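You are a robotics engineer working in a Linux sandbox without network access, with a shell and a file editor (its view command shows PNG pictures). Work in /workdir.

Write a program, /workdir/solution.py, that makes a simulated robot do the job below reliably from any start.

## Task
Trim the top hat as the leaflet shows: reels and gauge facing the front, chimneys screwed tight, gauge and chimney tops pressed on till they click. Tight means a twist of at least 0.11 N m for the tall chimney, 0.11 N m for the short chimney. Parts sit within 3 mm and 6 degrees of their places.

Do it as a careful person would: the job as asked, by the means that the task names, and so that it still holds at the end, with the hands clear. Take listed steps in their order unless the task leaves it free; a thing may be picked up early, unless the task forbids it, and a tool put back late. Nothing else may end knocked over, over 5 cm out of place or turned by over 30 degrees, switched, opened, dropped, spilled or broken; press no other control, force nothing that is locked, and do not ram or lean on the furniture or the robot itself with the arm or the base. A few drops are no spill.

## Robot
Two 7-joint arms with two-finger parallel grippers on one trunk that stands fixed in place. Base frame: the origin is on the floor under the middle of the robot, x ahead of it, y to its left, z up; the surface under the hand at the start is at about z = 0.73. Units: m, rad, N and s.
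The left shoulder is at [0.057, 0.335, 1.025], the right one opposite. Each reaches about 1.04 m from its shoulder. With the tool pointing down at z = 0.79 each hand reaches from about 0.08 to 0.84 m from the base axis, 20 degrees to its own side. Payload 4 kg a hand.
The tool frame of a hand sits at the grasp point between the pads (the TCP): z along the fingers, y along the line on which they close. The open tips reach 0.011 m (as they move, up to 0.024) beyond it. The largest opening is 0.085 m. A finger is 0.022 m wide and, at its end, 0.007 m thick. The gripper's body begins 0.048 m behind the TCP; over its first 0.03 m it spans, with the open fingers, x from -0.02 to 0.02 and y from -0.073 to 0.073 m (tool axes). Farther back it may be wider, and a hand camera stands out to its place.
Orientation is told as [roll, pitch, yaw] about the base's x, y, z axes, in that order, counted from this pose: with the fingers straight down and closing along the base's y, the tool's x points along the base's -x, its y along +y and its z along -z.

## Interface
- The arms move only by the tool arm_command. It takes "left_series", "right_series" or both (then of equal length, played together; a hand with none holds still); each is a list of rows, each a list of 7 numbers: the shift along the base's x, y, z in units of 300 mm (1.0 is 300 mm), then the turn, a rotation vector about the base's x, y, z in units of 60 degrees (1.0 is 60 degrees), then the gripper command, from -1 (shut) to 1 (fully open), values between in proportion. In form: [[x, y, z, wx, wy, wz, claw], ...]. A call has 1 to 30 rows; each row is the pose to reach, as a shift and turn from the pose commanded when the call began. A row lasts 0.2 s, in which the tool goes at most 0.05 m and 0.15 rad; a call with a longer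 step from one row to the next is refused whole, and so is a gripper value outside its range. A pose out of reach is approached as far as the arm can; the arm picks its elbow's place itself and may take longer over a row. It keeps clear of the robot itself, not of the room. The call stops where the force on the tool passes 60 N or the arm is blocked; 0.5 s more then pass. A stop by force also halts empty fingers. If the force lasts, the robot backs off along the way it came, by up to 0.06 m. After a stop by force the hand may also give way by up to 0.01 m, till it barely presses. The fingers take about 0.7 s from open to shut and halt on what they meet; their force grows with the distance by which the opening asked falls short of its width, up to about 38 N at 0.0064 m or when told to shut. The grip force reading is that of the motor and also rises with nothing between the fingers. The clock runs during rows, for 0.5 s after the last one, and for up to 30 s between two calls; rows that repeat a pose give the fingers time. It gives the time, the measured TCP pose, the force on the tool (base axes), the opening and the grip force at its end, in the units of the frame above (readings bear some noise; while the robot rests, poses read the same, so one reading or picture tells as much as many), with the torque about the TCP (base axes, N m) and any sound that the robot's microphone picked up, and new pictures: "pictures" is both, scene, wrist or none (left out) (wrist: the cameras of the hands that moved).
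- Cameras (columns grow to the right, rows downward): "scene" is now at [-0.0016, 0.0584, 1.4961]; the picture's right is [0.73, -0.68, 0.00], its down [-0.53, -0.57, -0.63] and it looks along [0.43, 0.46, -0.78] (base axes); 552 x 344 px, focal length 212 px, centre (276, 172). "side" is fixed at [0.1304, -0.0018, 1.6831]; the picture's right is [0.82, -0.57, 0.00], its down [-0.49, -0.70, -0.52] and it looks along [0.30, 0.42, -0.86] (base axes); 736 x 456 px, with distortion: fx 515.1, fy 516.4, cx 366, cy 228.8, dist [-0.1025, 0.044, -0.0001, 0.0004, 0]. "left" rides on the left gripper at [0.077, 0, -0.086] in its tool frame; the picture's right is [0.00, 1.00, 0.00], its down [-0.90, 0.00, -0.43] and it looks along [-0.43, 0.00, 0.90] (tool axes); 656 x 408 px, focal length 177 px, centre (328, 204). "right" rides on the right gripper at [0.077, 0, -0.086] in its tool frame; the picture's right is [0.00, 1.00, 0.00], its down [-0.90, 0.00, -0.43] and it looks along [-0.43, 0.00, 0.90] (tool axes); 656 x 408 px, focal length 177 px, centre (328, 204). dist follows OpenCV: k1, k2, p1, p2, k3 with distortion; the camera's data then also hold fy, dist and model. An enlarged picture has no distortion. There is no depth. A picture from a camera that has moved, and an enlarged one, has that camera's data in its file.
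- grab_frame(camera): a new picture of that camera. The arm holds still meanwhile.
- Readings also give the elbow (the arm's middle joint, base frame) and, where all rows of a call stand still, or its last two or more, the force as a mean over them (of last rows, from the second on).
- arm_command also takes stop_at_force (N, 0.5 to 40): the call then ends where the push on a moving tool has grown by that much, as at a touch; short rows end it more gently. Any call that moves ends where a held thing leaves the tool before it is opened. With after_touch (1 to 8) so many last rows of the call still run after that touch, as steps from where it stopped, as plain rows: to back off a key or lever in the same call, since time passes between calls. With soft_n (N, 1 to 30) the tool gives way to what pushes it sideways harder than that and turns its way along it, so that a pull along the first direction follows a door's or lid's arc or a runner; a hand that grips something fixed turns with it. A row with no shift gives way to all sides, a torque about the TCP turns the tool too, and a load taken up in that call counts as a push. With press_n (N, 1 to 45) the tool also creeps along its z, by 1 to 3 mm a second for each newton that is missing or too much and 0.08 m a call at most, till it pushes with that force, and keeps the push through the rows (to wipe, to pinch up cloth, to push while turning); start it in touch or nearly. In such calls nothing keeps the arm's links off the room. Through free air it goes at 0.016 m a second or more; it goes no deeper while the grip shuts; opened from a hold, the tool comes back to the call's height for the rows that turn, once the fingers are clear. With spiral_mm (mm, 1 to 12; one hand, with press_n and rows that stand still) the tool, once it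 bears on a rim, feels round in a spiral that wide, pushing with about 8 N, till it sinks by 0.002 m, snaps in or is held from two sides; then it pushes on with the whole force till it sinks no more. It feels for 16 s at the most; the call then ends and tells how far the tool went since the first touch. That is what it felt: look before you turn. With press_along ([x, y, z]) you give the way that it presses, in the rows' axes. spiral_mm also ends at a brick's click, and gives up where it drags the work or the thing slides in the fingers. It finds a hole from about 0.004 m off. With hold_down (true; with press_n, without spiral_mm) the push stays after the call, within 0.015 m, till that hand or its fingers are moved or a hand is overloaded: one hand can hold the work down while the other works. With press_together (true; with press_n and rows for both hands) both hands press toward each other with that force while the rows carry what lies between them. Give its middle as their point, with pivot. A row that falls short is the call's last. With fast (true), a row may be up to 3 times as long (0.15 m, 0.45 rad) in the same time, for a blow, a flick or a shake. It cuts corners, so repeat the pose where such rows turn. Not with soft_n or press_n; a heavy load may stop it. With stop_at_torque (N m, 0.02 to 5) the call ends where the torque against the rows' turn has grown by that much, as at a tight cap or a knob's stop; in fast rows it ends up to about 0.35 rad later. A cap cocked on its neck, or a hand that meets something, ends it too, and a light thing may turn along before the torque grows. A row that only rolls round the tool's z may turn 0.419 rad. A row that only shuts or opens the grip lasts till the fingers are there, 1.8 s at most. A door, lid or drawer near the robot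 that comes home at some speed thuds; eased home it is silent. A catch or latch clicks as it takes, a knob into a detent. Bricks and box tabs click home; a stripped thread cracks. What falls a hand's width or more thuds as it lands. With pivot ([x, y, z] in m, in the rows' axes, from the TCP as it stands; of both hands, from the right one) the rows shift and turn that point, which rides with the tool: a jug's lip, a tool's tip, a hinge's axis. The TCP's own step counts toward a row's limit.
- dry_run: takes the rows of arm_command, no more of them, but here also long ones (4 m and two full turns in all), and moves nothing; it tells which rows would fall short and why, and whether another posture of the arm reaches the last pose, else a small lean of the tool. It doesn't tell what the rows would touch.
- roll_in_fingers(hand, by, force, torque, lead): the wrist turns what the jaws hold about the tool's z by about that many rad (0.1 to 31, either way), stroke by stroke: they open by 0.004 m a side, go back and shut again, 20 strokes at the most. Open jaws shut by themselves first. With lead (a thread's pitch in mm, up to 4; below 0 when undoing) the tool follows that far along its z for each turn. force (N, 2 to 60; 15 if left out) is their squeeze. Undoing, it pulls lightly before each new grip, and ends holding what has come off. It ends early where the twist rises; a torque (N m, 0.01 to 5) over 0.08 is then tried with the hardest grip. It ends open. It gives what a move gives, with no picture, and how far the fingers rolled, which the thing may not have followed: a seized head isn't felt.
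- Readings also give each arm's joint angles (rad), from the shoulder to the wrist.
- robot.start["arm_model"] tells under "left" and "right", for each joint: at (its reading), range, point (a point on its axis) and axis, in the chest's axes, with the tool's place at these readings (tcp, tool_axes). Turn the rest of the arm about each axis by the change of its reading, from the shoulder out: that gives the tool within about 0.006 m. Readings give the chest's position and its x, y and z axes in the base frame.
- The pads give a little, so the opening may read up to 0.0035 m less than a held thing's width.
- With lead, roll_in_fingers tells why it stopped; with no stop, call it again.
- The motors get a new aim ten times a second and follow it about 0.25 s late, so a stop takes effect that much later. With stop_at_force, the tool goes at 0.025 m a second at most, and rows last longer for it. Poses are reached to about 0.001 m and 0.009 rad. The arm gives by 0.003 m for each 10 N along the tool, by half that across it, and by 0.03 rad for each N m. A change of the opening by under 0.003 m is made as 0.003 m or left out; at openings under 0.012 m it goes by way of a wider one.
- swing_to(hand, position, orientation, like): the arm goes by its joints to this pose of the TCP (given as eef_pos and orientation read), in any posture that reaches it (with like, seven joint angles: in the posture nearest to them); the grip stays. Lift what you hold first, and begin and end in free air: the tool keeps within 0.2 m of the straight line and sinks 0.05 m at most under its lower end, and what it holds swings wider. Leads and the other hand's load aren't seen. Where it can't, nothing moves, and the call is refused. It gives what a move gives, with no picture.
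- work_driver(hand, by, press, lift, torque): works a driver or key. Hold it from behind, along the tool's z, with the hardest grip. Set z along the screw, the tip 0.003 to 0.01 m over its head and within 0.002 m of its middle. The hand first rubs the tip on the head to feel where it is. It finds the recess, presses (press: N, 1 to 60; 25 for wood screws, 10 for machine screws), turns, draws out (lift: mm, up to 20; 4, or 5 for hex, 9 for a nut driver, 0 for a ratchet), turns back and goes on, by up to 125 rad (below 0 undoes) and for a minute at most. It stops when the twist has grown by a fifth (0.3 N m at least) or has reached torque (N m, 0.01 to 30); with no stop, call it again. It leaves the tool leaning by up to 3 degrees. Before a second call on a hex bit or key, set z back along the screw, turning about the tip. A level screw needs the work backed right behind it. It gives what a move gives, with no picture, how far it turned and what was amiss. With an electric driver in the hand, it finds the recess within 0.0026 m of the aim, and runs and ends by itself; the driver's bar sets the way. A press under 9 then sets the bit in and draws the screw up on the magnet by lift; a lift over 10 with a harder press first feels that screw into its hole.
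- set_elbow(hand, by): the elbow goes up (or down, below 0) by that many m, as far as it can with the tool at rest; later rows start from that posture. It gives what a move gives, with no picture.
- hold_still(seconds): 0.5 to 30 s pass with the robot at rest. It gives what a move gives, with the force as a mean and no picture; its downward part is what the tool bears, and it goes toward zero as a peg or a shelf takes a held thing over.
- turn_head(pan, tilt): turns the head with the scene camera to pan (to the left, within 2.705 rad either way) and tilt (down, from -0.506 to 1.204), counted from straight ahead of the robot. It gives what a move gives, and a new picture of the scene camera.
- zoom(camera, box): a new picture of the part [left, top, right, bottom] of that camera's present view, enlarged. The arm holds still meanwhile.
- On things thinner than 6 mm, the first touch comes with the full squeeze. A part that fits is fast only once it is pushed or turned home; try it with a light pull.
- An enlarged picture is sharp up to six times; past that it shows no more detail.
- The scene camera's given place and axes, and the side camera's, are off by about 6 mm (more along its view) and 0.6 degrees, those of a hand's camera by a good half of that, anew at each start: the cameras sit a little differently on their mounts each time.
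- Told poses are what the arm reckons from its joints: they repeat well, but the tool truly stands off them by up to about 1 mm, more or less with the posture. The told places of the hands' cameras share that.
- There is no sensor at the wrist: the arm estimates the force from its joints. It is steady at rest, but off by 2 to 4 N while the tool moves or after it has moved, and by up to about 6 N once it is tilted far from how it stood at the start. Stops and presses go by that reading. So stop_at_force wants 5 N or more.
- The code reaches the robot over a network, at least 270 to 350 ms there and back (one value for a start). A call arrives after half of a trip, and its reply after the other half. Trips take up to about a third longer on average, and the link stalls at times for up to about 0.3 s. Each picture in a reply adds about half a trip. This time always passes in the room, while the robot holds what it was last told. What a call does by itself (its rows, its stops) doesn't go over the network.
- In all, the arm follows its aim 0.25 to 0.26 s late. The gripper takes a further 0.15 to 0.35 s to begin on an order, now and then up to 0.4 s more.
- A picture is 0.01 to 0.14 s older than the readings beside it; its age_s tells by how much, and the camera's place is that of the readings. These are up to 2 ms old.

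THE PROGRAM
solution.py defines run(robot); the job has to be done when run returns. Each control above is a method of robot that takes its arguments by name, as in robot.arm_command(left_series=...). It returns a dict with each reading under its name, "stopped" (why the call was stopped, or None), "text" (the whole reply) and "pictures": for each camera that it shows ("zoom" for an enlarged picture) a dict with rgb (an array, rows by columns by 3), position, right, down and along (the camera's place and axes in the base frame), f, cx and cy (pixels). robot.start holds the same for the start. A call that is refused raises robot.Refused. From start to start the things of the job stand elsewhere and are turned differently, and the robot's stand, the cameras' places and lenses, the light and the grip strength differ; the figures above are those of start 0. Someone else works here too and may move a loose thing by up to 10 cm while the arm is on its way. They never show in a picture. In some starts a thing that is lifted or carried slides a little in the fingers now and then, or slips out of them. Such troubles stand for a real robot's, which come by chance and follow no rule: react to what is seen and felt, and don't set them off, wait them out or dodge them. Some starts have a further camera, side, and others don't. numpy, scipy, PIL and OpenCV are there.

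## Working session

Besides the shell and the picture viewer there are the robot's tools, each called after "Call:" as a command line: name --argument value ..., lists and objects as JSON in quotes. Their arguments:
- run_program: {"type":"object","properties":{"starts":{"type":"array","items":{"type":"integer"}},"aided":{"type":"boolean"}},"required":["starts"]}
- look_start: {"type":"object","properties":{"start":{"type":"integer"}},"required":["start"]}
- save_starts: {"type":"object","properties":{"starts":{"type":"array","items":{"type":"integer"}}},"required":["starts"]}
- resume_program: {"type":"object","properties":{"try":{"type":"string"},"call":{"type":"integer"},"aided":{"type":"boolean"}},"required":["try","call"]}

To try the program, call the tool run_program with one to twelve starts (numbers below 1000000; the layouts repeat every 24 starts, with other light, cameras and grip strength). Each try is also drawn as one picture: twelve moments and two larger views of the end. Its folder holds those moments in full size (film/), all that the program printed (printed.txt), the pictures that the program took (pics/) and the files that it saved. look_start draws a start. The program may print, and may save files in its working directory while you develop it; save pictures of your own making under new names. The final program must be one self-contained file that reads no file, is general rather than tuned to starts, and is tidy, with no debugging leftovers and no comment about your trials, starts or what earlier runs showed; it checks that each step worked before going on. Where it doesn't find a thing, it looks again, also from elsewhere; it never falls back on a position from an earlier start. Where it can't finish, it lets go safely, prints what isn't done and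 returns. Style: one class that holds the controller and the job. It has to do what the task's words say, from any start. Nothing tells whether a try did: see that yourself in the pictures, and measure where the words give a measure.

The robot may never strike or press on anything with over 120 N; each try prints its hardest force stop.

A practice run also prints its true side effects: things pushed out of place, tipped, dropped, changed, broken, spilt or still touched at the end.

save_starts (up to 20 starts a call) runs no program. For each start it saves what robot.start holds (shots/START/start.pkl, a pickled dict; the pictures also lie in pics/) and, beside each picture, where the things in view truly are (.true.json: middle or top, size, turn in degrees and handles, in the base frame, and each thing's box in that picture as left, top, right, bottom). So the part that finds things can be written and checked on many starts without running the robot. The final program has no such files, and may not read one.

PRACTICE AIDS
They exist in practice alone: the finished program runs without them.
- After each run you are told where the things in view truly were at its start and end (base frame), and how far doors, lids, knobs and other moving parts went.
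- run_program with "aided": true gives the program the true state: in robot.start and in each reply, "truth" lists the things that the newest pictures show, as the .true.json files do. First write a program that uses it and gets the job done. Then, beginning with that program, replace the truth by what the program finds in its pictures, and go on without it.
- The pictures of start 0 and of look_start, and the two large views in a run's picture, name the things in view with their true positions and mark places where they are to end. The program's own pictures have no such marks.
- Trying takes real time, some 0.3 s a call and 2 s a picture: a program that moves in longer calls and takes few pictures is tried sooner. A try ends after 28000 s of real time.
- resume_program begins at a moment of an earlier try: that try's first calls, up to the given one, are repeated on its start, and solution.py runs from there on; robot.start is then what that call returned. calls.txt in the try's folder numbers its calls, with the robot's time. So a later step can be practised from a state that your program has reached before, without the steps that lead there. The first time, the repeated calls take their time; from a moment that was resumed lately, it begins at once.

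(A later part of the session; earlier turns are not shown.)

```bash
cd /workdir; cat src/s7_job.py
```

```text
# ---------------------------------------------------------------- the controller and the job

GAP = 5 * MM
PITCH, THREAD, TWIST = 1.25 * MM, 3.85 * MM, 0.13
FEELING = [np.zeros(3)] * 2 + [1.6 * MM * polar(1, angle)[:3, 0] for angle in (0, 180, 60, 240, 120, 300)]
DOUBTFUL, SEEN, LIKELY, SURE = 0.33, 0.36, 0.47, 0.57


class Trouble(Exception):
    """A step didn't work out."""


class HatTrimmer:
    def __init__(self, robot):
        self.robot, self.reply = robot, robot.start
        self.lens = {hand: robot.start["pictures"][hand] for hand in SHOULDERS}
        self.mount = {hand: inverse(self.tool(hand)) @ camera_pose(self.lens[hand]) for hand in SHOULDERS}
        self.opening = {hand: self.width(hand) for hand in SHOULDERS}
        self.things, self.on_hat, self.done, self.calibrated, self.balked = {}, ["hat"], [], [], []
        self.hand, self.held, self.last_seen, self.home = None, None, {}, None
        self.turns, self.tight, self.mistakes, self.snapped = {}, [], [], False

    # ------------------------------------------------------------ moving

    def call(self, name, **arguments):
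        try:
            reply = getattr(self.robot, name)(**arguments)
        except self.robot.Refused as refusal:
            raise Trouble(f"the robot refused {name}: {refusal}") from None
        if "left_eef_pos" in reply:
            self.reply = reply
        self.snapped |= any(word in str(reply.get("heard")) for word in ("snap", "click"))
        return reply

    def tool(self, hand=None):
        hand = hand or self.hand
        pose = shift(self.reply[hand + "_eef_pos"])
        pose[:3, :3] = Rotation.from_euler("xyz", self.reply[hand + "_orientation"]).as_matrix()
        return pose @ FINGERS_DOWN

    def width(self, hand=None):
        return self.reply[(hand or self.hand) + "_gripper_width"]

    def spin(self):
        joint = self.reply[self.hand + "_joint angles"][6] * SIDES[self.hand]
        return joint + wrap(arm_state(self.hand, self.tool())[2] - joint)

    def swivel(self):
        """How far the elbow is swung outward from its highest place."""
        _, middle, up, aside = elbow_circle(self.hand, self.tool())
        elbow = self.reply[self.hand + "_elbow"] - SHOULDERS[self.hand] - middle
        return np.arctan2(elbow @ aside, elbow @ up)

    def mind_elbow(self, roll=0.0):
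        """Keeps the elbow swung out, which keeps the wrist bent; rolling the hand will drag it along."""
        drift, swivel = 0.25 * roll * SIDES[self.hand], self.swivel()
        up = elbow_circle(self.hand, self.tool())[2]
        if swivel > 0 and up[2] > 0.1 and not 18 * DEG < swivel + drift < 85 * DEG:
            wanted = np.clip(SWIVEL - 0.6 * drift, 20 * DEG, 85 * DEG)
            self.call("set_elbow", hand=self.hand, by=round(up[2] * (np.cos(wanted) - np.cos(swivel)), 4))

    def play(self, poses, **options):
        """Runs the tool through poses 0.2 s apart; tells whether it got to the last one."""
        claw = float(np.clip(self.opening[self.hand] / 0.0425 - 1, -1, 1))
        for first in range(0, len(poses), 30):
            steps = [difference(self.tool(), pose) for pose in poses[first:first + 30]]
            rows = [[*(move / 0.3), *(spin / 60 / DEG), claw] for move, spin in steps]
            reply = self.call("arm_command", **{self.hand + "_series": np.round(rows, 6).tolist()}, **options)
            if self.held and self.width() < max(self.held.width - 6 * MM, 0.3 * self.held.width):
                self.lose_hold()
            if reply["stopped"] or "out of reach" in reply["text"]:
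                return False
        return True

    def move(self, goal, speed=0.15, **options):
        return self.play(paced([self.tool(), goal], speed, 0.6), **options)

    def grip(self, opening):
        self.opening[self.hand] = opening
        self.play([self.tool()])
        return self.width()

    def lose_hold(self):
        name, self.held = self.held.name, None
        self.forget(name, self.tool()[:3, 3])
        raise Trouble(f"the {name} slipped out of the fingers")

    def body(self):
        """Points on the hand and on what it holds, in the tool's frame."""
        if self.held:
            load = apply(self.held.pose, self.things[self.held.name].shape.points)
            return np.concatenate([hand_points(round(self.held.width / MM), 8 * MM), load])
        return hand_points(round(max(self.opening[self.hand], self.width()) / MM), 8 * MM)

    def slack(self, path, points, solids):
        """By how much a path keeps the room it should; it may be tighter near its ends."""
        ends = [clearance(apply(pose, points), solids) for pose in (path[0], path[-1])]
        along = np.cumsum([0] + [np.linalg.norm(a[:3, 3] - b[:3, 3]) for a, b in zip(path, path[1:])])
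        wanted = np.minimum(*(end - 0.3 * abs(end) + 0.08 * way for end, way in zip(ends, (along, along[-1] - along))))
        return min(clearance(apply(pose, points), solids, 0.012) - min(want, 0.012) for pose, want in zip(path, wanted))

    def travel(self, goal):
        """Goes to a pose by the lowest path that is clear of everything known."""
        start, points, solids = self.tool(), self.body(), self.solids(self.held and self.held.name)
        best = (-np.inf, None)
        lowest = BOARD_TOP + 0.05 + max(pose[2, 3] - apply(pose, points)[:, 2].min() for pose in (start, goal))
        lowest *= np.linalg.norm((goal - start)[:2, 3]) > 0.06
        for level in [lowest, *max(start[2, 3], goal[2, 3], lowest) + np.array([0, 20, 45, 75, 110, 150, 200, 260]) * MM]:
            a, b = (within_reach(self.hand, raised(p, level - p[2, 3])) if level > p[2, 3] else p for p in (start, goal))
            path = line(start, a)[:-1] + arc(self.hand, a, b, self.spin()) + line(b, goal)[1:]
            best = max(best, (self.slack(path, points, solids), path), key=lambda pair: pair[0])
            if best[0] >= 0:
                break
        if best[0] < -8 * MM:
            raise Trouble("no clear way for the hand")
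        self.mind_elbow(arm_state(self.hand, goal)[2] - self.spin())
        arrived = self.play(paced(best[1], 0.2, 0.66))
        self.mind_elbow()
        if not arrived and not (self.near(goal, 0.04, 0.5) and self.move(goal)):
            self.balked.append(goal)
            raise Trouble("the arm didn't get to its goal")

    def near(self, pose, length, angle):
        move, spin = difference(self.tool(), pose)
        return np.linalg.norm(move) < length and np.linalg.norm(spin) < angle

    def well_posed(self):
        return self.swivel() > 10 * DEG and self.reply[self.hand + "_joint angles"][1] > 0.1

    def park(self):
        """Takes the hand aside, in the posture from which all of the table is in reach."""
        spot = shift(SHOULDERS[self.hand] * (1, 1.5, 1) + (0.25, 0, 0.08)) @ FINGERS_DOWN
        pose = with_spin(self.hand, spot, np.clip(self.spin(), -1.5, 1.5))
        if not self.near(pose, 0.02, 0.2) and (self.well_posed() or self.tool()[2, 3] < 1.0):
            self.travel(pose)
        if not self.well_posed():
            angles = Rotation.from_matrix((with_spin(self.hand, spot, 0.0) @ FINGERS_DOWN)[:3, :3]).as_euler("xyz")
            self.call("swing_to", hand=self.hand, position=spot[:3, 3].tolist(), orientation=angles.tolist(), like=PARKED)

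    def use(self, hand):
        """Makes a hand the working one, with the other out of its way."""
        if hand != self.hand:
            self.hand = next(other for other in SHOULDERS if other != hand)
            self.park()
            self.hand = hand
        if not self.well_posed():
            self.park()

    # ------------------------------------------------------------ what is where

    def note(self, name, kind, pose, entry=0.0):
        self.things[name] = Record(shape=kind, pose=pose, entry=entry)

    def forget(self, name, point):
        del self.things[name]
        self.last_seen[name] = point

    def solids(self, *without):
        if "board" not in self.things:
            return [box((-2000, 2000), (-2000, 2000), (0, 1000))]
        return [solid for name, thing in self.things.items() if name not in without
                for solid in placed(thing.shape.solids, thing.pose)]

    def update(self, name, pose):
        """Takes a new pose for a thing; all that is on the hat moves as one."""
        step = pose @ inverse(self.things[name].pose)
        for other in self.on_hat if name in self.on_hat else [name]:
            self.things[other].pose = step @ self.things[other].pose

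    def where(self, place):
        return self.things[place.carrier].pose @ place.pose

    def nearest_hand(self, point):
        return min(self.calibrated or SHOULDERS,
                   key=lambda hand: np.linalg.norm(SHOULDERS[hand] - point) - 0.12 * (hand == self.hand))

    # ------------------------------------------------------------ looking

    def picture(self, points, margin):
        """An enlarged picture by the working hand's camera that takes in the points."""
        lens, mount = self.lens[self.hand], self.mount[self.hand]
        q = apply(inverse(self.tool() @ mount), np.reshape(points, (-1, 3)))
        depth = np.maximum(q[:, 2:], 0.05)
        size = np.array(lens["rgb"].shape[1::-1])
        low, high = (np.clip((lens["cx"], lens["cy"]) + lens["f"] * (q[:, :2] + side * margin) / depth, 0, size)
                     for side in (-1, 1))
        low, high = low.min(0), high.max(0)
        half = size / 2 * np.clip(np.max((high - low) / size), 0.22, 0.9)
        middle = np.clip((low + high) / 2, half, size - half)
        reply = self.call("zoom", camera=self.hand, box=np.round([*(middle - half), *(middle + half)], 1).tolist())
        screens = placed(hand_solids(round(self.width() / MM)), self.tool())
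        return make_view(reply["pictures"]["zoom"], self.tool() @ mount, screens)

    def view_from(self, eye, spots, radius=0.05):
        """Brings the camera as near to `eye` as the arm allows, with the spots and what is round them in view."""
        poses, points, solids = ATTITUDES.copy(), self.body(), self.solids()
        marks = np.concatenate([spot + grid(radius, radius) for spot in np.reshape(spots, (-1, 3))])
        for _ in range(14):
            poses[:, :3, 3] = eye - poses[:, :3, :3] @ CAMERA[:3, 3]
            rays = unit(marks - eye) @ (poses @ CAMERA)[:, :3, :3]
            across, down = (np.arctan2(rays[..., k], rays[..., 2]) / DEG for k in (0, 1))
            outside = np.maximum(np.maximum(abs(across) - 50, abs(down + 17) - 25), 0)
            cost = (strain(self.hand, poses) + np.minimum(outside, 20).mean(1) / 2
                    + 0.3 * abs(arm_state(self.hand, poses)[2] - self.spin()))
            for k in np.argsort(cost)[:12]:
                if cost[k] < 7 and clearance(apply(poses[k], points), solids, 0.03) >= 0.025:
                    return self.travel(poses[k].copy())
            level = (eye - SHOULDERS[self.hand]) * (1, 1, 0)
            eye = eye + unit(level) * np.clip(0.45 - np.linalg.norm(level), -0.03, 0.03) + 0.01 * Z
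        raise Trouble("no place to look from")

    def toward_arm(self, point, angle=0.0):
        return apply(turn(Z * angle), unit((SHOULDERS[self.hand] - point) * (1, 1, 0)))

    def find_hat(self):
        """Picks out likely hats in wide pictures and lets a hand's camera confirm one."""
        pictures = list(self.robot.start["pictures"].items())
        pictures = [picture for name, picture in pictures if name != "side"]
        for pan in (None, 0.0, 0.7, -0.7):
            if pan is not None:
                pictures = list(self.call("turn_head", pan=pan, tilt=0.9)["pictures"].values())
            for pose in likely_hats([make_view(picture, camera_pose(picture)) for picture in pictures]):
                top = apply(pose, 0.09 * Z)
                self.use(self.nearest_hand(top))
                self.view_from(top + 0.12 * self.toward_arm(top) + 0.3 * Z, top, 0.13)
                views = [self.picture(top, 0.13)]
                pose, _ = track(views, HAT.solids[:3], [pose], 0.04, 3 * MM, LYING_FLAT)
                poses = [pose @ at(0, 0, 0, yaw) for yaw in range(0, 360, 3)]
                pose, studs = track(views, HAT.solids[3:], poses, 3 * MM, MM, LYING_FLAT)
                pose, share = fit_pose(views, HAT.solids, pose, LYING_FLAT)
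                if min(share, studs) > SEEN:
                    self.note("hat", HAT, pose)
                    self.note("board", BOARD, pose)
                    return
        raise Trouble("the hat is nowhere to be seen")

    def calibrate(self):
        """Finds how the hand's camera truly sits, from the crown seen with the wrist turned three ways."""
        hat, views, tools = self.things["hat"].pose, [], []
        top = apply(hat, 0.09 * Z)
        azimuth = np.arctan2(*self.toward_arm(top)[1::-1])
        for spin in np.array([-2.0, 0.0, 2.0]) * (1 if self.spin() < 0 else -1):
            poses = [with_spin(self.hand, backed(shift(top) @ leaning(lean * DEG, azimuth, 0), 0.09), spin)
                     for lean in range(0, 50, 5)]
            poses = [pose for pose in poses if arm_state(self.hand, pose)[0] < 0.7
                     and clearance(apply(pose, self.body()), self.solids()) > 0.012]
            if poses:
                self.travel(poses[0])
                views.append(self.picture(top, 0.1))
                tools.append(self.tool())
        mount = self.mount[self.hand]
        step, share = fit_edges(views, HAT.solids, lambda x: (nudge(hat, x[:6]), [t @ nudge(mount, x[6:]) for t in tools]),
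                                [*LYING_FLAT, *[4 * MM] * 3, *[0.5 * DEG] * 3], reaches=(20, 14, 9, 6, 4, 2.5, 1.5, 1.5))
        if len(views) > 1 and share > SEEN:
            self.mount[self.hand] = nudge(mount, step[6:])
            self.update("hat", nudge(hat, step[:6]))
            self.calibrated.append(self.hand)

    def find_card(self):
        """Finds the leaflet, which stands behind the hat and in the arms' way."""
        hat = self.things["hat"].pose
        poses = [hat @ at(x, y, -9, yaw) for x in range(-200, 201, 100) for y in (200, 300) for yaw in range(-18, 19, 3)]
        for aside in (0, 0.15, -0.15):
            self.view_from(apply(hat, (aside, -0.1, 0.38)), apply(hat, (0, 0.2, 0.05)), 0.1)
            view = self.picture(apply(hat, (0, 0.25, 0.12)), 0.3)
            pose, share = track([view], CARD.solids[:1], poses, 0.055, 0.005, 2 * LYING_FLAT, self.solids("board"))
            if share > SEEN:
                return self.note("leaflet", CARD, pose)
        raise Trouble("the leaflet can't be made out")

    def look_over(self, eyes, spots):
        """Pictures of spots on the table from over other spots."""
        views = []
        self.use(self.nearest_hand(np.mean(spots, 0)))
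        for eye in eyes:
            near = [spot for spot in spots if np.linalg.norm(spot - eye) < 0.34]
            self.view_from(eye + 0.3 * Z, near, 0.08)
            views += [self.picture(spot, 0.14) for spot in near]
< truncated lines 279-576 >
...t(cost):
            if np.isfinite(cost[k]) and clearance(apply(tools[k], points), others) > 0:
                return tools[k]
        raise Trouble(f"the {held.name} sits badly in the fingers")

    def take_aim(self, place, goal):
        """Hovers where the camera sees the place past the held part, and measures both."""
        carrier, points, others = self.things[place.carrier], self.body(), self.solids(self.held.name)
        target = self.where(place)
        reach = np.hypot(*place.shape.points[:, :2].T).max() + 0.012
        marks = skin([solid for solid in placed(carrier.shape.solids, carrier.pose) if solid.stuff], 4 * MM)
        marks = marks[(np.hypot(*(marks - target[:3, 3])[:, :2].T) < reach) & (marks[:, 2] > target[2, 3])]
        load = hand_solids(round(self.held.width / MM)) + placed(place.shape.solids, self.held.pose)
        screens = self.solids(self.held.name, place.carrier)

        def merit(pose):
            free = np.isfinite(strain(self.hand, pose)) and clearance(apply(pose, points), others) > 0.008
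            covered = hidden(placed(load, pose) + screens, marks, (pose @ CAMERA)[:3, 3]).mean() if len(marks) else 0
            return 5 * free - covered - 3 * np.linalg.norm(pose[:3, 3] - goal[:3, 3])

        shifts = [np.zeros(3)] + [polar(r, angle)[:3, 3] for r in (25, 50, 80) for angle in range(0, 360, 45)]
        self.travel(max((within_reach(self.hand, shift(way + (place.entry + height) * Z) @ goal)
                         for way in shifts for height in (0.02, 0.04)), key=merit))
        self.look_in_hand()
        if place.carrier != "board":
            self.locate(place.carrier, self.picture(marks, 0.05))

    def put(self, place, goal):
        """Slides the held part onto its place, feeling round if it lands beside it."""
        rest = THREAD * (place.joint == "screw")
        for attempt, offset in enumerate(FEELING):
            if attempt in (0, 1, 5):
                self.take_aim(place, self.goal(place, goal))
            else:
                self.look_in_hand()
            goal = shift(offset) @ self.goal(place, goal)
            above = raised(goal, place.entry + 6 * MM)
            self.travel(above)
            for _ in range(3):
                self.move(raised(goal, rest - 1.5 * MM), 0.02, stop_at_force=7)
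                left = self.tool()[2, 3] - goal[2, 3] - rest
                if not 2 * MM < left < place.entry - rest - 3 * MM:
                    break
            if not place.entry or left < max(0.3 * place.entry, 4 * MM):
                return
            self.move(raised(above, 4 * MM), 0.06)
        raise Trouble(f"the {self.held.name} won't go onto its place")

    def press(self, name):
        """Pushes a part straight down with the shut fingertips till it is heard to snap in."""
        thing, others = self.things[name], self.solids(name)
        top = thing.shape.points[:, 2].max() * Z
        fingertip, points = ATTITUDES @ at(0, 3, -24), hand_points(0, 4 * MM)
        tools = shift(apply(thing.pose, top)) @ fingertip
        cost = np.array([strain(hand, tools) + strain(hand, raised(tools, 0.03)) + 30 * (1 + tools[:, 2, 2])
                         + 30 * tools[:, 2, 1] ** 2 + 0.5 * (hand != self.hand) for hand in self.calibrated])
        for hand, k in zip(*np.unravel_index(np.argsort(cost, None), cost.shape)):
            if np.isinf(cost[hand, k]):
                raise Trouble(f"no room to press the {name}")
            if clearance(apply(tools[k], points), others) > 6 * MM:
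                break
        self.use(self.calibrated[hand])
        self.opening[self.hand] = 0.0
        self.travel(raised(tools[k], 0.03))
        self.locate(name, self.look_at(name, 0.05), 0.006, 3 * DEG)
        tool = shift(apply(thing.pose, top)) @ fingertip[k]
        self.move(raised(tool, 6 * MM))
        give = 0.15 * MM * (tool[:3, 2] * -tool[2, 2] - Z)
        for force in (0, 12, 18, 24, 30, 36):
            self.move(shift(give * force) @ tool, 0.015)
            if self.snapped:
                break
        self.move(raised(tool, 0.025), 0.05)
        if not self.snapped:
            raise Trouble(f"the {name} doesn't click")

    def check(self, name):
        """Looks whether a part that was let go sits at its place; if so it now belongs to the hat."""
        place, thing = LEAFLET[name], self.things[name]
        view = self.look_at(name, 0.04)
        self.locate(place.carrier, view, 0.006, 3 * DEG)
        target = self.where(place)
        poses = [raised(target, height) for height in np.arange(0, place.entry + 0.004, 0.004)]
        pose, share = track([view], thing.shape.solids, poses, 0.006, 1.5 * MM, LYING_ANYHOW, self.screens(name))
        if max(share, evidence([view], thing.shape, pose, share, self.screens(name))) < SEEN:
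            self.forget(name, target[:3, 3])
            raise Trouble(f"the {name} isn't on the hat")
        thing.pose, thing.entry = pose, place.entry
        off, twist = pose[:3, 3] - target[:3, 3], wrap(heading(pose) - heading(target)) * (thing.shape.fold <= 2)
        if np.hypot(*off[:2]) > 4 * MM or off[2] > (8 if place.joint == "screw" else 4) * MM or abs(twist) > 4 * DEG:
            raise Trouble(f"the {name} doesn't sit right")
        thing.pose = flat_pose(*pose[:2, 3], target[2, 3], heading(pose)) if thing.shape.fold == 1 else target
        if place.joint == "screw":
            thing.pose, self.turns[name] = raised(target, THREAD), 0.0
        self.on_hat.append(name)

    def strokes(self, name):
        """The hand, first grasp, width and sweep of the best clockwise strokes round a chimney."""
        kind, pose, others = self.things[name].shape, self.where(LEAFLET[name]), self.solids(name)
        cost = np.array([self.ease(hand, kind, pose, 0.0) for hand in self.calibrated])
        checked = np.zeros(cost.shape[1:], bool)
        while True:
            sums = np.cumsum([np.roll(cost, k, -1) for k in range(15)], 0)
            merit = np.array([sums[count] / (count + 1) + 12 / count for count in range(3, 15)])
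            if np.isinf(merit.min()):
                raise Trouble(f"no room to turn the {name}")
            count, hand, k, first = np.unravel_index(merit.argmin(), merit.shape)
            twins = (first - np.arange(count + 4)) % kind.fold
            if checked[k, twins].all():
                return self.calibrated[hand], kind.grasps[k, first], kind.widths[k], (count + 3) * 2 * np.pi / kind.fold
            for twin in twins[~checked[k, twins]]:
                cost[:, k, twin] += self.crowding(kind, pose, 0.0, pose @ kind.grasps[k, twin], kind.widths[k], others)
                checked[k, twin] = True

    def twist(self, axis):
        """The torque that the tool bears about the upright through a point."""
        force, moment = self.reply[self.hand + "_wrist_force"], self.reply[self.hand + "_moment"]
        return moment[2] + np.cross(self.tool()[:3, 3] - axis, force)[2]

    def screw(self, name):
        """Screws a chimney down stroke by stroke, the last ones short, till two of them have met enough twist.

        The arm's torque reading drifts as it moves, so the twist is taken from its drop as the fingers open.
        """
        thing = self.things[name]
        hand, grasp, width, sweep = self.strokes(name)
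        if not self.take_hold(name, hand, grasp, width):
            return
        start, axis, firm = thing.pose @ grasp, thing.pose[:3, 3], 0

        def stroke(angle, sink):
            return [raised(turn(-Z * angle * share, axis) @ start, -sink * share)
                    for share in np.linspace(0, 1, int(angle / 0.1) + 2)]

        while True:
            left = THREAD / PITCH - self.turns[name]
            angle = np.clip((left - 0.15) * 2 * np.pi, 15 * DEG, sweep)
            sink = PITCH * np.clip(left + 0.15, 0, angle / (2 * np.pi))
            self.play(paced(stroke(angle, sink), 0.2, 0.66))
            self.turns[name] += angle / (2 * np.pi)
            twist = self.twist(axis)
            self.grip(width + 2 * GAP)
            firm += twist - self.twist(axis) > TWIST and left < 0.2
            start, thing.pose = raised(start, -sink), raised(thing.pose, -sink)
            if firm == 2 or left < -0.6:
                break
            self.play(paced(stroke(angle, 0)[::-1], 0.2, 0.66))
            self.mind_elbow(angle / 2)
            self.grip(0)
        self.let_go(width, self.standoff(thing.shape, grasp))
        thing.pose = self.where(LEAFLET[name])
        self.locate("plate", self.look_at("plate", 0.05), 0.006, 45 * DEG, axis)
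        if firm < 2:
            raise Trouble(f"the {name} doesn't get tight")
        self.tight.append(name)

    def working_pose(self):
        """The hat's pose nearest to its home at which the places that are still empty are in reach."""
        hat, loose = self.things["hat"].pose, self.solids("board", *self.on_hat)
        places = [place for name, place in LEAFLET.items() if name not in self.on_hat]
        way = unit((SHOULDERS[self.nearest_hand(hat[:3, 3])] - hat[:3, 3]) * (1, 1, 0))
        brim = skin(HAT.solids[:1], 0.01)

        def burden(length, yaw):
            pose = shift(way * length) @ self.home @ at(0, 0, 0, yaw)
            step, others = pose @ inverse(hat), self.solids(*self.on_hat)
            others += placed([solid for name in self.on_hat for solid in
                              placed(self.things[name].shape.solids, self.things[name].pose)], step)
            if length and clearance(apply(pose, brim), loose) < 5 * MM:
                return np.inf, pose
            worst = max(self.easiest(place.shape, step @ self.where(place), place.entry, others) for place in places)
            return worst + 40 * length + yaw / 12, pose

        return min(itertools.starmap(burden, itertools.product((0, 0.02, 0.04), (0, 12, 24))), key=lambda pair: pair[0])[1]

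    def easiest(self, kind, pose, entry, others):
        """The least that it costs to hold a part at a pose."""
        cost = np.min([self.ease(hand, kind, pose, entry) for hand in self.calibrated], 0)
        least = np.inf
        for k, twin in zip(*np.unravel_index(np.argsort(cost, None), cost.shape)):
            if cost[k, twin] >= least:
                break
            tool = pose @ kind.grasps[k, twin]
            least = min(least, cost[k, twin] + self.crowding(kind, pose, entry, tool, kind.widths[k], others))
        return least

    def hat_is_at(self, pose):
        move, spin = difference(self.things["hat"].pose, pose)
        return np.linalg.norm(move) < 0.01 and np.linalg.norm(spin) < 4 * DEG

    def slide_hat(self, pose, name):
        """Slides the hat to a pose by one of the parts that are fast on it."""
        if self.hat_is_at(pose):
            return
        thing, others = self.things[name], self.solids(name)
        kind, step = thing.shape, pose @ inverse(self.things["hat"].pose)
        cost = np.array([self.ease(hand, kind, thing.pose, 0) + self.ease(hand, kind, step @ thing.pose, 0)
                         for hand in self.calibrated])
        for hand, k, twin in zip(*np.unravel_index(np.argsort(cost, None), cost.shape)):
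            grasp, width = kind.grasps[k, twin], kind.widths[k]
            if np.isinf(cost[hand, k, twin]):
                raise Trouble("no way to slide the hat")
            if self.crowding(kind, thing.pose, 0, thing.pose @ grasp, width, others) < 0.5:
                break
        self.drag(name, Record(hand=self.calibrated[hand], grasp=grasp, width=width), step @ thing.pose, "plate")

    # ------------------------------------------------------------ the job

    def put_away(self):
        """Sets down whatever is still held, where there is room."""
        held = self.held
        thing = self.things[held.name]
        for place in sorted(self.stops(held.name), key=lambda place: tilt(place.pose)):
            try:
                goal = self.goal(place, self.tool())
            except Trouble:
                continue
            self.put(place, goal)
            thing.pose, thing.entry = self.where(place), place.entry
            break
        self.let_go(held.width, self.standoff(thing.shape, inverse(held.pose)))

    def bring(self, name):
        """Makes one move with a part: to its place, or to a stop on the way there."""
        if name not in self.things:
            self.survey([name])
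        move = self.plan(name)
        if move.place.carrier == "board" and not self.things[name].shape.lifts.all():
            return self.drag(name, move, self.where(move.place), name)
        if not self.pick(name, move):
            return
        self.put(move.place, move.goal)
        thing, grasp = self.things[name], inverse(self.held.pose)
        thing.pose, thing.entry = self.where(move.place), move.place.entry
        self.let_go(move.width, self.standoff(thing.shape, grasp))
        if move.place is LEAFLET[name]:
            self.check(name)

    def persist(self, step, done, tries):
        """Repeats a step till it is done, recovering from what goes wrong."""
        reason = "it took too many tries"
        for _ in range(tries):
            if done():
                return
            try:
                if self.held:
                    self.put_away()
                step()
            except Trouble as trouble:
                reason = str(trouble)
        if not done():
            raise Trouble(reason)

    def get_ready(self):
        self.find_hat()
        for hand in sorted(SHOULDERS, key=lambda hand: hand != self.hand):
            if hand == self.hand or np.linalg.norm(self.things["hat"].pose[:2, 3] - SHOULDERS[hand][:2]) < 0.87:
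                self.use(hand)
                self.calibrate()
            if "leaflet" not in self.things:
                self.find_card()
        self.things["board"].pose = self.things["hat"].pose
        self.survey(list(LEAFLET))

    def fit(self, name):
        """Brings a part to its place and makes it fast."""
        joint = LEAFLET[name].joint
        self.persist(lambda: self.bring(name), lambda: name in self.on_hat, 10)
        if joint == "screw":
            self.persist(lambda: self.screw(name), lambda: name in self.tight, 3)
        if joint == "click":
            self.persist(lambda: self.press(name), lambda: self.snapped, 3)
        self.done.append(name)

    def shift_hat(self, pose, handle):
        self.persist(lambda: self.slide_hat(pose, handle), lambda: self.hat_is_at(pose), 3)

    def trim(self):
        self.get_ready()
        for name in LEAFLET:
            if name in self.done:
                continue
            self.fit(name)
            if name == "plate":
                self.home = self.things["hat"].pose
            if name == "tall chimney":
                self.shift_hat(self.working_pose(), "plate")
        self.shift_hat(self.home, "short chimney")

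    def run(self):
        self.trim()
        self.park()


def run(robot):
    HatTrimmer(robot).run()
```

```bash
cd /workdir; sed -n 275,580p src/s7_job.py
```

```text
        for eye in eyes:
            near = [spot for spot in spots if np.linalg.norm(spot - eye) < 0.34]
            self.view_from(eye + 0.3 * Z, near, 0.08)
            views += [self.picture(spot, 0.14) for spot in near]
        return views

    def look_closely(self, spot):
        views = []
        self.use(self.nearest_hand(spot))
        for angle in (-1.2, 1.2):
            self.view_from(spot + 0.1 * self.toward_arm(spot, angle) + 0.22 * Z, spot)
            views.append(self.picture(spot + 0.02 * Z, 0.08))
        return views

    def floor(self, points):
        """The height of what lies under the points."""
        floors = [("board", 0), ("hat", 0), ("hat", 2)] + [("plate", 0)] * ("plate" in self.on_hat)
        height = np.full(len(points), TABLE)
        for name, index in floors:
            solid, = placed(self.things[name].shape.solids[index:index + 1], self.things[name].pose)
            level = np.column_stack([points[:, :2], np.full(len(points), solid.middle[2])])
            height = np.where(distance(solid, level) < 0, solid.frame[2, 3] + solid.z[1], height)
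        return height

    def is_free(self, kind, pose, standing):
        """Whether a part seen at that pose would be clear of all that is known, and not an old mistake."""
        middle = apply(pose, kind.mark)
        others = self.solids(*(name for name in KIT if standing and KIT[name] is kind.holder))
        return (clearance(apply(pose, kind.points), others) > -4 * MM
                and clearance(middle[None], self.solids("board", "hat")) > 5 * MM
                and not any(kind is old and np.linalg.norm(middle - point) < 0.008 for old, point in self.mistakes))

    def missing(self, kind=None):
        return [name for name in KIT if name not in self.things and (kind is None or KIT[name] is kind)]

    def accept(self, views, sightings, least):
        """Adds missing things from the best of the sightings."""
        for share, kind, pose, standing in sorted(sightings, key=lambda sighting: -sighting[0]):
            names = self.missing(kind)
            if share > least and names and self.is_free(kind, pose, standing):
                name = reel_name(views, pose, self.solids("board")) if kind is REEL else names[0]
                if name in names:
                    self.note(name, kind, pose, kind.holder.solids[0].z[1] if standing else 0.0)
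                    if standing and clearance(pose[None, :3, 3], self.solids(name, "board")) > 8 * MM:
                        for holder in self.missing(kind.holder)[:1]:
                            self.note(holder, kind.holder, pose)

    def identify(self, views, spots, radius, least):
        """Adds the missing things that the pictures show round the spots; returns the doubtful sightings."""
        if self.missing(BAND):
            self.accept(views, band_sightings(views, spots, self.solids("board")), LIKELY)
        points = np.unique(np.round(np.concatenate([spot + grid(radius, 0.004) for spot in spots]) / 0.004), axis=0) * 0.004
        points[:, 2] = self.floor(points)
        points = points[np.min([distance(solid, points + 0.012 * Z) for solid in self.solids("board")], 0) > 0.005]
        sightings = []
        for finder, most, ways in ((busy_spots, 24, [False]), (busy_spots, 12, [False]), (busy_spots, 8, [True]),
                                   (gleaming_spots, 4, [False, True])):
            for mark, lying in itertools.product(finder(views, points, self.solids("board"), most), ways):
                kinds = {id(KIT[name]): KIT[name] for name in self.missing()
                         if name != "band" and (name == "ball") == (finder is gleaming_spots)}
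                if kinds and clearance(mark[None] + 0.012 * Z, self.solids("board", "hat")) > 0.006:
                    found = [self.settle(*sighting) for sighting in
                             part_sightings(views, kinds.values(), mark, lying, self.solids("board"))]
                    self.accept(views, [sighting for sighting in found if len(sighting[1].grasps)], SURE)
                    sightings += found
        self.accept(views, sightings, least)
        return sorted((sighting for sighting in sightings if sighting[0] > DOUBTFUL), key=lambda sighting: -sighting[0])

    def settle(self, share, kind, pose, standing):
        """A sighting, with its pose set flat on what lies under it if it is nearly so."""
        flat = flat_pose(*pose[:2, 3], self.floor(pose[None, :3, 3])[0], heading(pose))
        if tilt(pose) < 2.5 * DEG and abs(flat[2, 3] - pose[2, 3]) < 4 * MM:
            pose = flat
        return share, kind, pose, standing

    def look_into(self, doubts):
        """Takes a closer look where a part may have been seen."""
        tried = []
        for _, kind, pose, standing in doubts:
            spot = apply(pose, kind.mark) * (1, 1, 0) + BOARD_TOP * Z
            if (self.missing(kind) and self.is_free(kind, pose, standing) and len(tried) < 6
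                    and all(np.linalg.norm(spot - other) > 0.03 for other in tried)):
                tried.append(spot)
                self.identify(self.look_closely(spot), [spot], 0.04, LIKELY)

    def survey(self, names):
        """Looks for parts where they were last seen, then all over the table."""
        board = self.things["board"].pose
        rounds = [[apply(board, np.array([(x, y, 0) for x, y in marks]) * MM) for marks in pair] for pair in SURVEY]
        for name in names:
            if name in self.last_seen:
                spot = self.last_seen[name] * (1, 1, 0) + BOARD_TOP * Z
                rounds.insert(0, ([spot + polar(120, angle)[:3, 3] for angle in (60, 180, 300)], [spot]))
        for eyes, spots in rounds:
            self.look_into(self.identify(self.look_over(eyes, spots), spots, 0.15, SURE))
            if all(name in self.things for name in names):
                return
        raise Trouble("not seen anywhere: " + ", ".join(name for name in names if name not in self.things))

    def screens(self, *without):
        """All that can hide a thing from the camera, but for those named."""
        held = self.held
        load = placed(self.things[held.name].shape.solids, self.tool() @ held.pose) if held else []
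        return self.solids("board", held and held.name, *without) + load

    def locate(self, name, view, radius=0.012, swing=5 * DEG, about=None):
        """Finds a thing anew near its known pose, with all that is one with it; tells whether it is there."""
        thing, step = self.things[name], 1.5 * MM
        kind, upright = thing.shape, tilt(thing.pose) < 1 * DEG
        mates = [other for other in self.on_hat if other != name] if name in self.on_hat else []
        solids = [solid for other in mates for solid in
                  placed(self.things[other].shape.solids, inverse(thing.pose) @ self.things[other].pose)] + kind.solids
        swing = 0.0 if upright and kind.fold > 2 and not mates else swing
        poses = turned(thing.pose, apply(thing.pose, kind.mark) if about is None else about, swing, solids, step)
        spread, screens = LYING_FLAT if upright else LYING_ANYHOW, self.screens(name, *mates)
        fits = [fit_pose([view], solids, thing.pose, spread, screens), track([view], solids, poses, radius, step, spread, screens)]
        shares = [share if mates else max(share, evidence([view], kind, pose, share, screens)) for pose, share in fits]
        if max(shares) < SEEN:
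            return False
        pose = fits[int(shares[1] > shares[0] + 0.03)][0]
        self.update(name, flat_pose(*pose[:2, 3], thing.pose[2, 3], heading(pose)) if upright else pose)
        if mates:
            pose, share = fit_pose([view], kind.solids, thing.pose, LYING_FLAT / 6, self.screens(name), reaches=(2.5, 1.5, 1.5))
            if share > LIKELY:
                self.update(name, flat_pose(*pose[:2, 3], thing.pose[2, 3], heading(pose)))
        return True

    def look_at(self, name, margin=0.02):
        thing = self.things[name]
        return self.picture(apply(thing.pose, thing.shape.points), margin)

    def look_in_hand(self):
        """Sees whether the held part has moved in the fingers since the first look."""
        held, kind = self.held, self.things[self.held.name].shape
        view = self.picture(apply(self.tool() @ held.pose, kind.points), 0.012)
        view.camera, view.screens = self.mount[self.hand], hand_solids(round(self.width() / MM))
        if held.imprint:
            held.pose = follow(view, kind, held.imprint, held.pose, 12 * MM * Z)
        else:
            held.imprint = imprint(view, kind, held.pose)

    # ------------------------------------------------------------ planning

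    def ease(self, hand, kind, pose, entry):
        """What each grasp of a part at that pose costs the arm; infinite if it is out of reach."""
        tools = pose @ kind.grasps
        cost = strain(hand, tools) + kind.costs[:, None] + 0.4 * (hand != self.hand) + 4 * (hand not in self.calibrated)
        cost += 0.3 * (strain(hand, raised(tools, entry + 0.02)) + strain(hand, backed(tools, 0.06)))
        cost[abs(tools[..., 2, 1]) > 0.3] = np.inf
        floor = apply(pose, kind.points)[:, 2].min()
        for width in np.unique(kind.widths):
            these = kind.widths == width
            lowest = np.min(tools[these][..., 2, :3] @ hand_corners(round((width + 2 * GAP) / MM)).T, -1)
            cost[these] += np.where(lowest + tools[these][..., 2, 3] > floor + 1.5 * MM, 0, np.inf)
        for failed in self.balked:
            alike = np.einsum("...ij,ij->...", tools[..., :3, :3], failed[:3, :3]) > 2.85
            cost[alike & (np.linalg.norm(tools[..., :3, 3] - failed[:3, 3], axis=-1) < 0.1)] += 6
        return cost

    def crowding(self, kind, pose, entry, tool, width, others):
        """What the lack of room costs a hand that comes to a part along its fingers and lifts it."""
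        points = hand_points(round((width + 2 * GAP) / MM), 4 * MM)
        with_part = others + placed(kind.solids, pose)
        room = 7 * MM
        ways = [(backed(tool, length), with_part) for length in (0, 0.015, 0.035, 0.06)]
        for way, solids in ways + [(raised(tool, height), others) for height in np.arange(0.02, entry + 0.02, 0.02)]:
            room = clearance(apply(way, points), solids, room)
            if room < 1.2 * MM:
                return np.inf
        blind = hidden(others, apply(pose, [kind.mark]), (backed(tool, 0.04) @ CAMERA)[:3, 3])[0] and kind is not BAND
        return (max(4.5 * MM - room, 0) / (2.5 * MM)) ** 2 + 1.0 * blind

    def stops(self, name):
        """Places where a part may be put down to be taken anew."""
        thing, board = self.things[name], self.things["board"].pose
        kind, others = thing.shape, self.solids(name, "board")
        size = max(np.linalg.norm(apply(rest, kind.points)[:, :2], axis=1).max() for rest in kind.rests)
        spots = np.array([(x, y, 12) for x in range(-380, 381, 20) for y in range(-120, 121, 20)]) * MM
        spots = spots[np.all(abs(spots[:, :2]) < (0.43, 0.165) - 0.7 * size, 1)]
        room = np.min([distance(solid, apply(board, spots)) for solid in others], 0) - size
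        chosen = set()
        for hand, wish in itertools.product(SHOULDERS, (0.0, 1.0)):
            away = abs(np.linalg.norm((apply(board, spots) - SHOULDERS[hand])[:, :2], axis=1) - 0.48)
            way = np.linalg.norm(apply(board, spots) - thing.pose[:3, 3], axis=1)
            chosen.add(np.argmin(np.where(room > 0.01, away + wish * way - 3 * np.minimum(room, 0.05), np.inf)))
        places = [seat(kind, "board", shift(*spots[k, :2], 0) @ at(0, 0, 0, yaw) @ rest, 0)
                  for k in chosen if room[k] > 0.01 for rest in kind.rests
                  for yaw in range(0, 1 if kind.fold > 2 and tilt(rest) < DEG else 360, 15 if kind.fold == 1 else 30)]
        for holder, stand in self.things.items():
            if stand.shape is kind.holder and clearance(apply(stand.pose, [0.03 * Z]), self.solids(name, holder)) > 5 * MM:
                places += [seat(kind, holder, at(0, 0, 0, yaw), stand.shape.solids[0].z[1] / MM)
                           for yaw in range(0, 360 // kind.fold, 15)]
        return places

    def route(self, name, places):
        """The first move of the cheapest way to bring a part to places[0], by way of the other places."""
        thing, hands, others = self.things[name], list(SHOULDERS), self.solids(name)
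        kind = thing.shape
        nodes = [(thing.pose, thing.entry)] + [(self.where(place), place.entry) for place in places]
        cost = np.array([[self.ease(hand, kind, *node) for hand in hands] for node in nodes], np.float32)
        cost[1, [hand not in self.calibrated for hand in hands]] = cost[1, :, ~kind.lifts] = np.inf
        checked, best = np.zeros(cost.shape, bool), cost.min(-1)
        while chain := cheapest_chain(best.reshape(len(nodes), -1)):
            grips = [(node, *np.unravel_index(hold, best.shape[1:])) for start, end, hold in chain for node in (start, end)]
            grips = [(*grip, cost[grip].argmin()) for grip in grips]
            unchecked = [grip for grip in grips if not checked[grip]]
            if not unchecked:
                (_, hand, k, twin), (end, _, _, end_twin) = grips[:2]
                return Record(hand=hands[hand], grasp=kind.grasps[k, twin], width=kind.widths[k], place=places[end - 1],
                              goal=nodes[end][0] @ kind.grasps[k, end_twin])
            for grip in unchecked:
                node, _, k, twin = grip
                extra = self.crowding(kind, *nodes[node], nodes[node][0] @ kind.grasps[k, twin], kind.widths[k], others)
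                cost[node, :, k, twin] += extra
                checked[node, :, k, twin] = True
                best[node, :, k] = cost[node, :, k].min(-1)
                if extra > 0:
                    break
        return None

    def plan(self, name):
        move = self.route(name, [LEAFLET[name]]) or self.route(name, [LEAFLET[name], *self.stops(name)])
        if not move:
            raise Trouble(f"no way to bring the {name} to its place")
        return move

    # ------------------------------------------------------------ handling

    def standoff(self, kind, grasp):
        """How far back along the fingers the hand is clear of a part."""
        q = apply(inverse(grasp), kind.points)
        return np.clip(0.04 - q[np.hypot(q[:, 0], q[:, 1]) < 0.03, 2].min(), 0.035, 0.09)

    def take_hold(self, name, hand, grasp, width):
        """Looks at a part from close by and shuts the fingers on it; False if it has been moved."""
        thing = self.things[name]
        self.use(hand)
        self.opening[hand] = width + 2 * GAP
        planned, standoff = thing.pose @ grasp, self.standoff(thing.shape, grasp)
        self.travel(within_reach(hand, backed(planned, standoff)))
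        seen = self.locate(name, self.look_at(name, 0.03), 0.025, 15 * DEG) or name in self.on_hat
        middle = apply(thing.pose, thing.shape.mark)
        if not seen and np.linalg.norm(middle - self.last_seen.get(name, np.inf)) > 8 * MM:
            self.forget(name, middle)
            raise Trouble(f"the {name} isn't where it was")
        tool = thing.pose @ grasp
        move, spin = difference(planned, tool)
        if np.linalg.norm(move) > 6 * MM or np.linalg.norm(spin) > 6 * DEG:
            return False
        self.move(within_reach(hand, backed(tool, standoff - 0.008)))
        self.move(tool, 0.05, stop_at_force=12)
        if self.near(tool, 2.5 * MM, 0.05):
            felt = self.grip(0)
            if max(width - 4 * MM, 0.3 * width) < felt < width + 2.5 * MM:
                return True
        self.balked.append(tool)
        if not seen:
            self.mistakes.append((thing.shape, middle))
            self.forget(name, middle)
        self.let_go(width, standoff)
        raise Trouble(f"the fingers didn't get hold of the {name}")

    def let_go(self, width, standoff):
        self.held = None
        self.grip(width + 2 * GAP)
        self.move(within_reach(self.hand, backed(self.tool(), standoff)), 0.1)

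    def pick(self, name, move):
        if not self.take_hold(name, move.hand, move.grasp, move.width):
            return False
        thing = self.things[name]
        pose = inverse(self.tool()) @ thing.pose
        pose[1, 3] = inverse(move.grasp)[1, 3]
        self.held = Record(name=name, pose=pose, width=move.width, imprint=None)
        self.snapped = False
        self.look_in_hand()
        self.move(raised(self.tool(), thing.entry + 0.012), 0.06)
        return True

    def drag(self, name, move, pose, landmark):
        """Slides a thing over the board to a pose, and looks at the landmark to see where it has got to."""
        if not self.take_hold(name, move.hand, move.grasp, move.width):
            return
        thing, others = self.things[name], self.solids(name, "board", *self.on_hat * (name in self.on_hat))
        grasp, rim = inverse(thing.pose) @ self.tool(), thing.shape.points
        corner = shift((pose - thing.pose)[:3, 3]) @ thing.pose
        ways = [line(thing.pose, pose), line(thing.pose, corner)[:-1] + line(corner, pose)]
        way = max(ways, key=lambda way: min(self.slack(way, rim, others), 0))
        if self.slack(way, rim, others) > -8 * MM:
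            self.play(paced([self.tool()] + [raised(step @ grasp, 2 * MM) for step in way], 0.05, 0.3), stop_at_force=15)
            reached = self.tool() @ inverse(grasp)
            self.update(name, flat_pose(*reached[:2, 3], pose[2, 3], heading(reached)))
        self.let_go(move.width, self.standoff(thing.shape, grasp))
        self.locate(landmark, self.look_at(landmark, 0.03), 0.015, 15 * DEG)

    def goal(self, place, like):
        """The tool's pose that puts the held part at its place, turned much like the one given."""
        held, pose, others = self.held, self.where(place), self.solids(self.held.name)
        tools = pose @ place.shape.twins @ inverse(held.pose)
        cost = strain(self.hand, tools) + [8 * np.linalg.norm(difference(like, tool)[1]) for tool in tools]
        points = hand_points(round(held.width / MM) + 4, 4 * MM)
        for k in np.argsort(cost):
            if np.isfinite(cost[k]) and clearance(apply(tools[k], points), others) > 0:
                return tools[k]
        raise Trouble(f"the {held.name} sits badly in the fingers")
```

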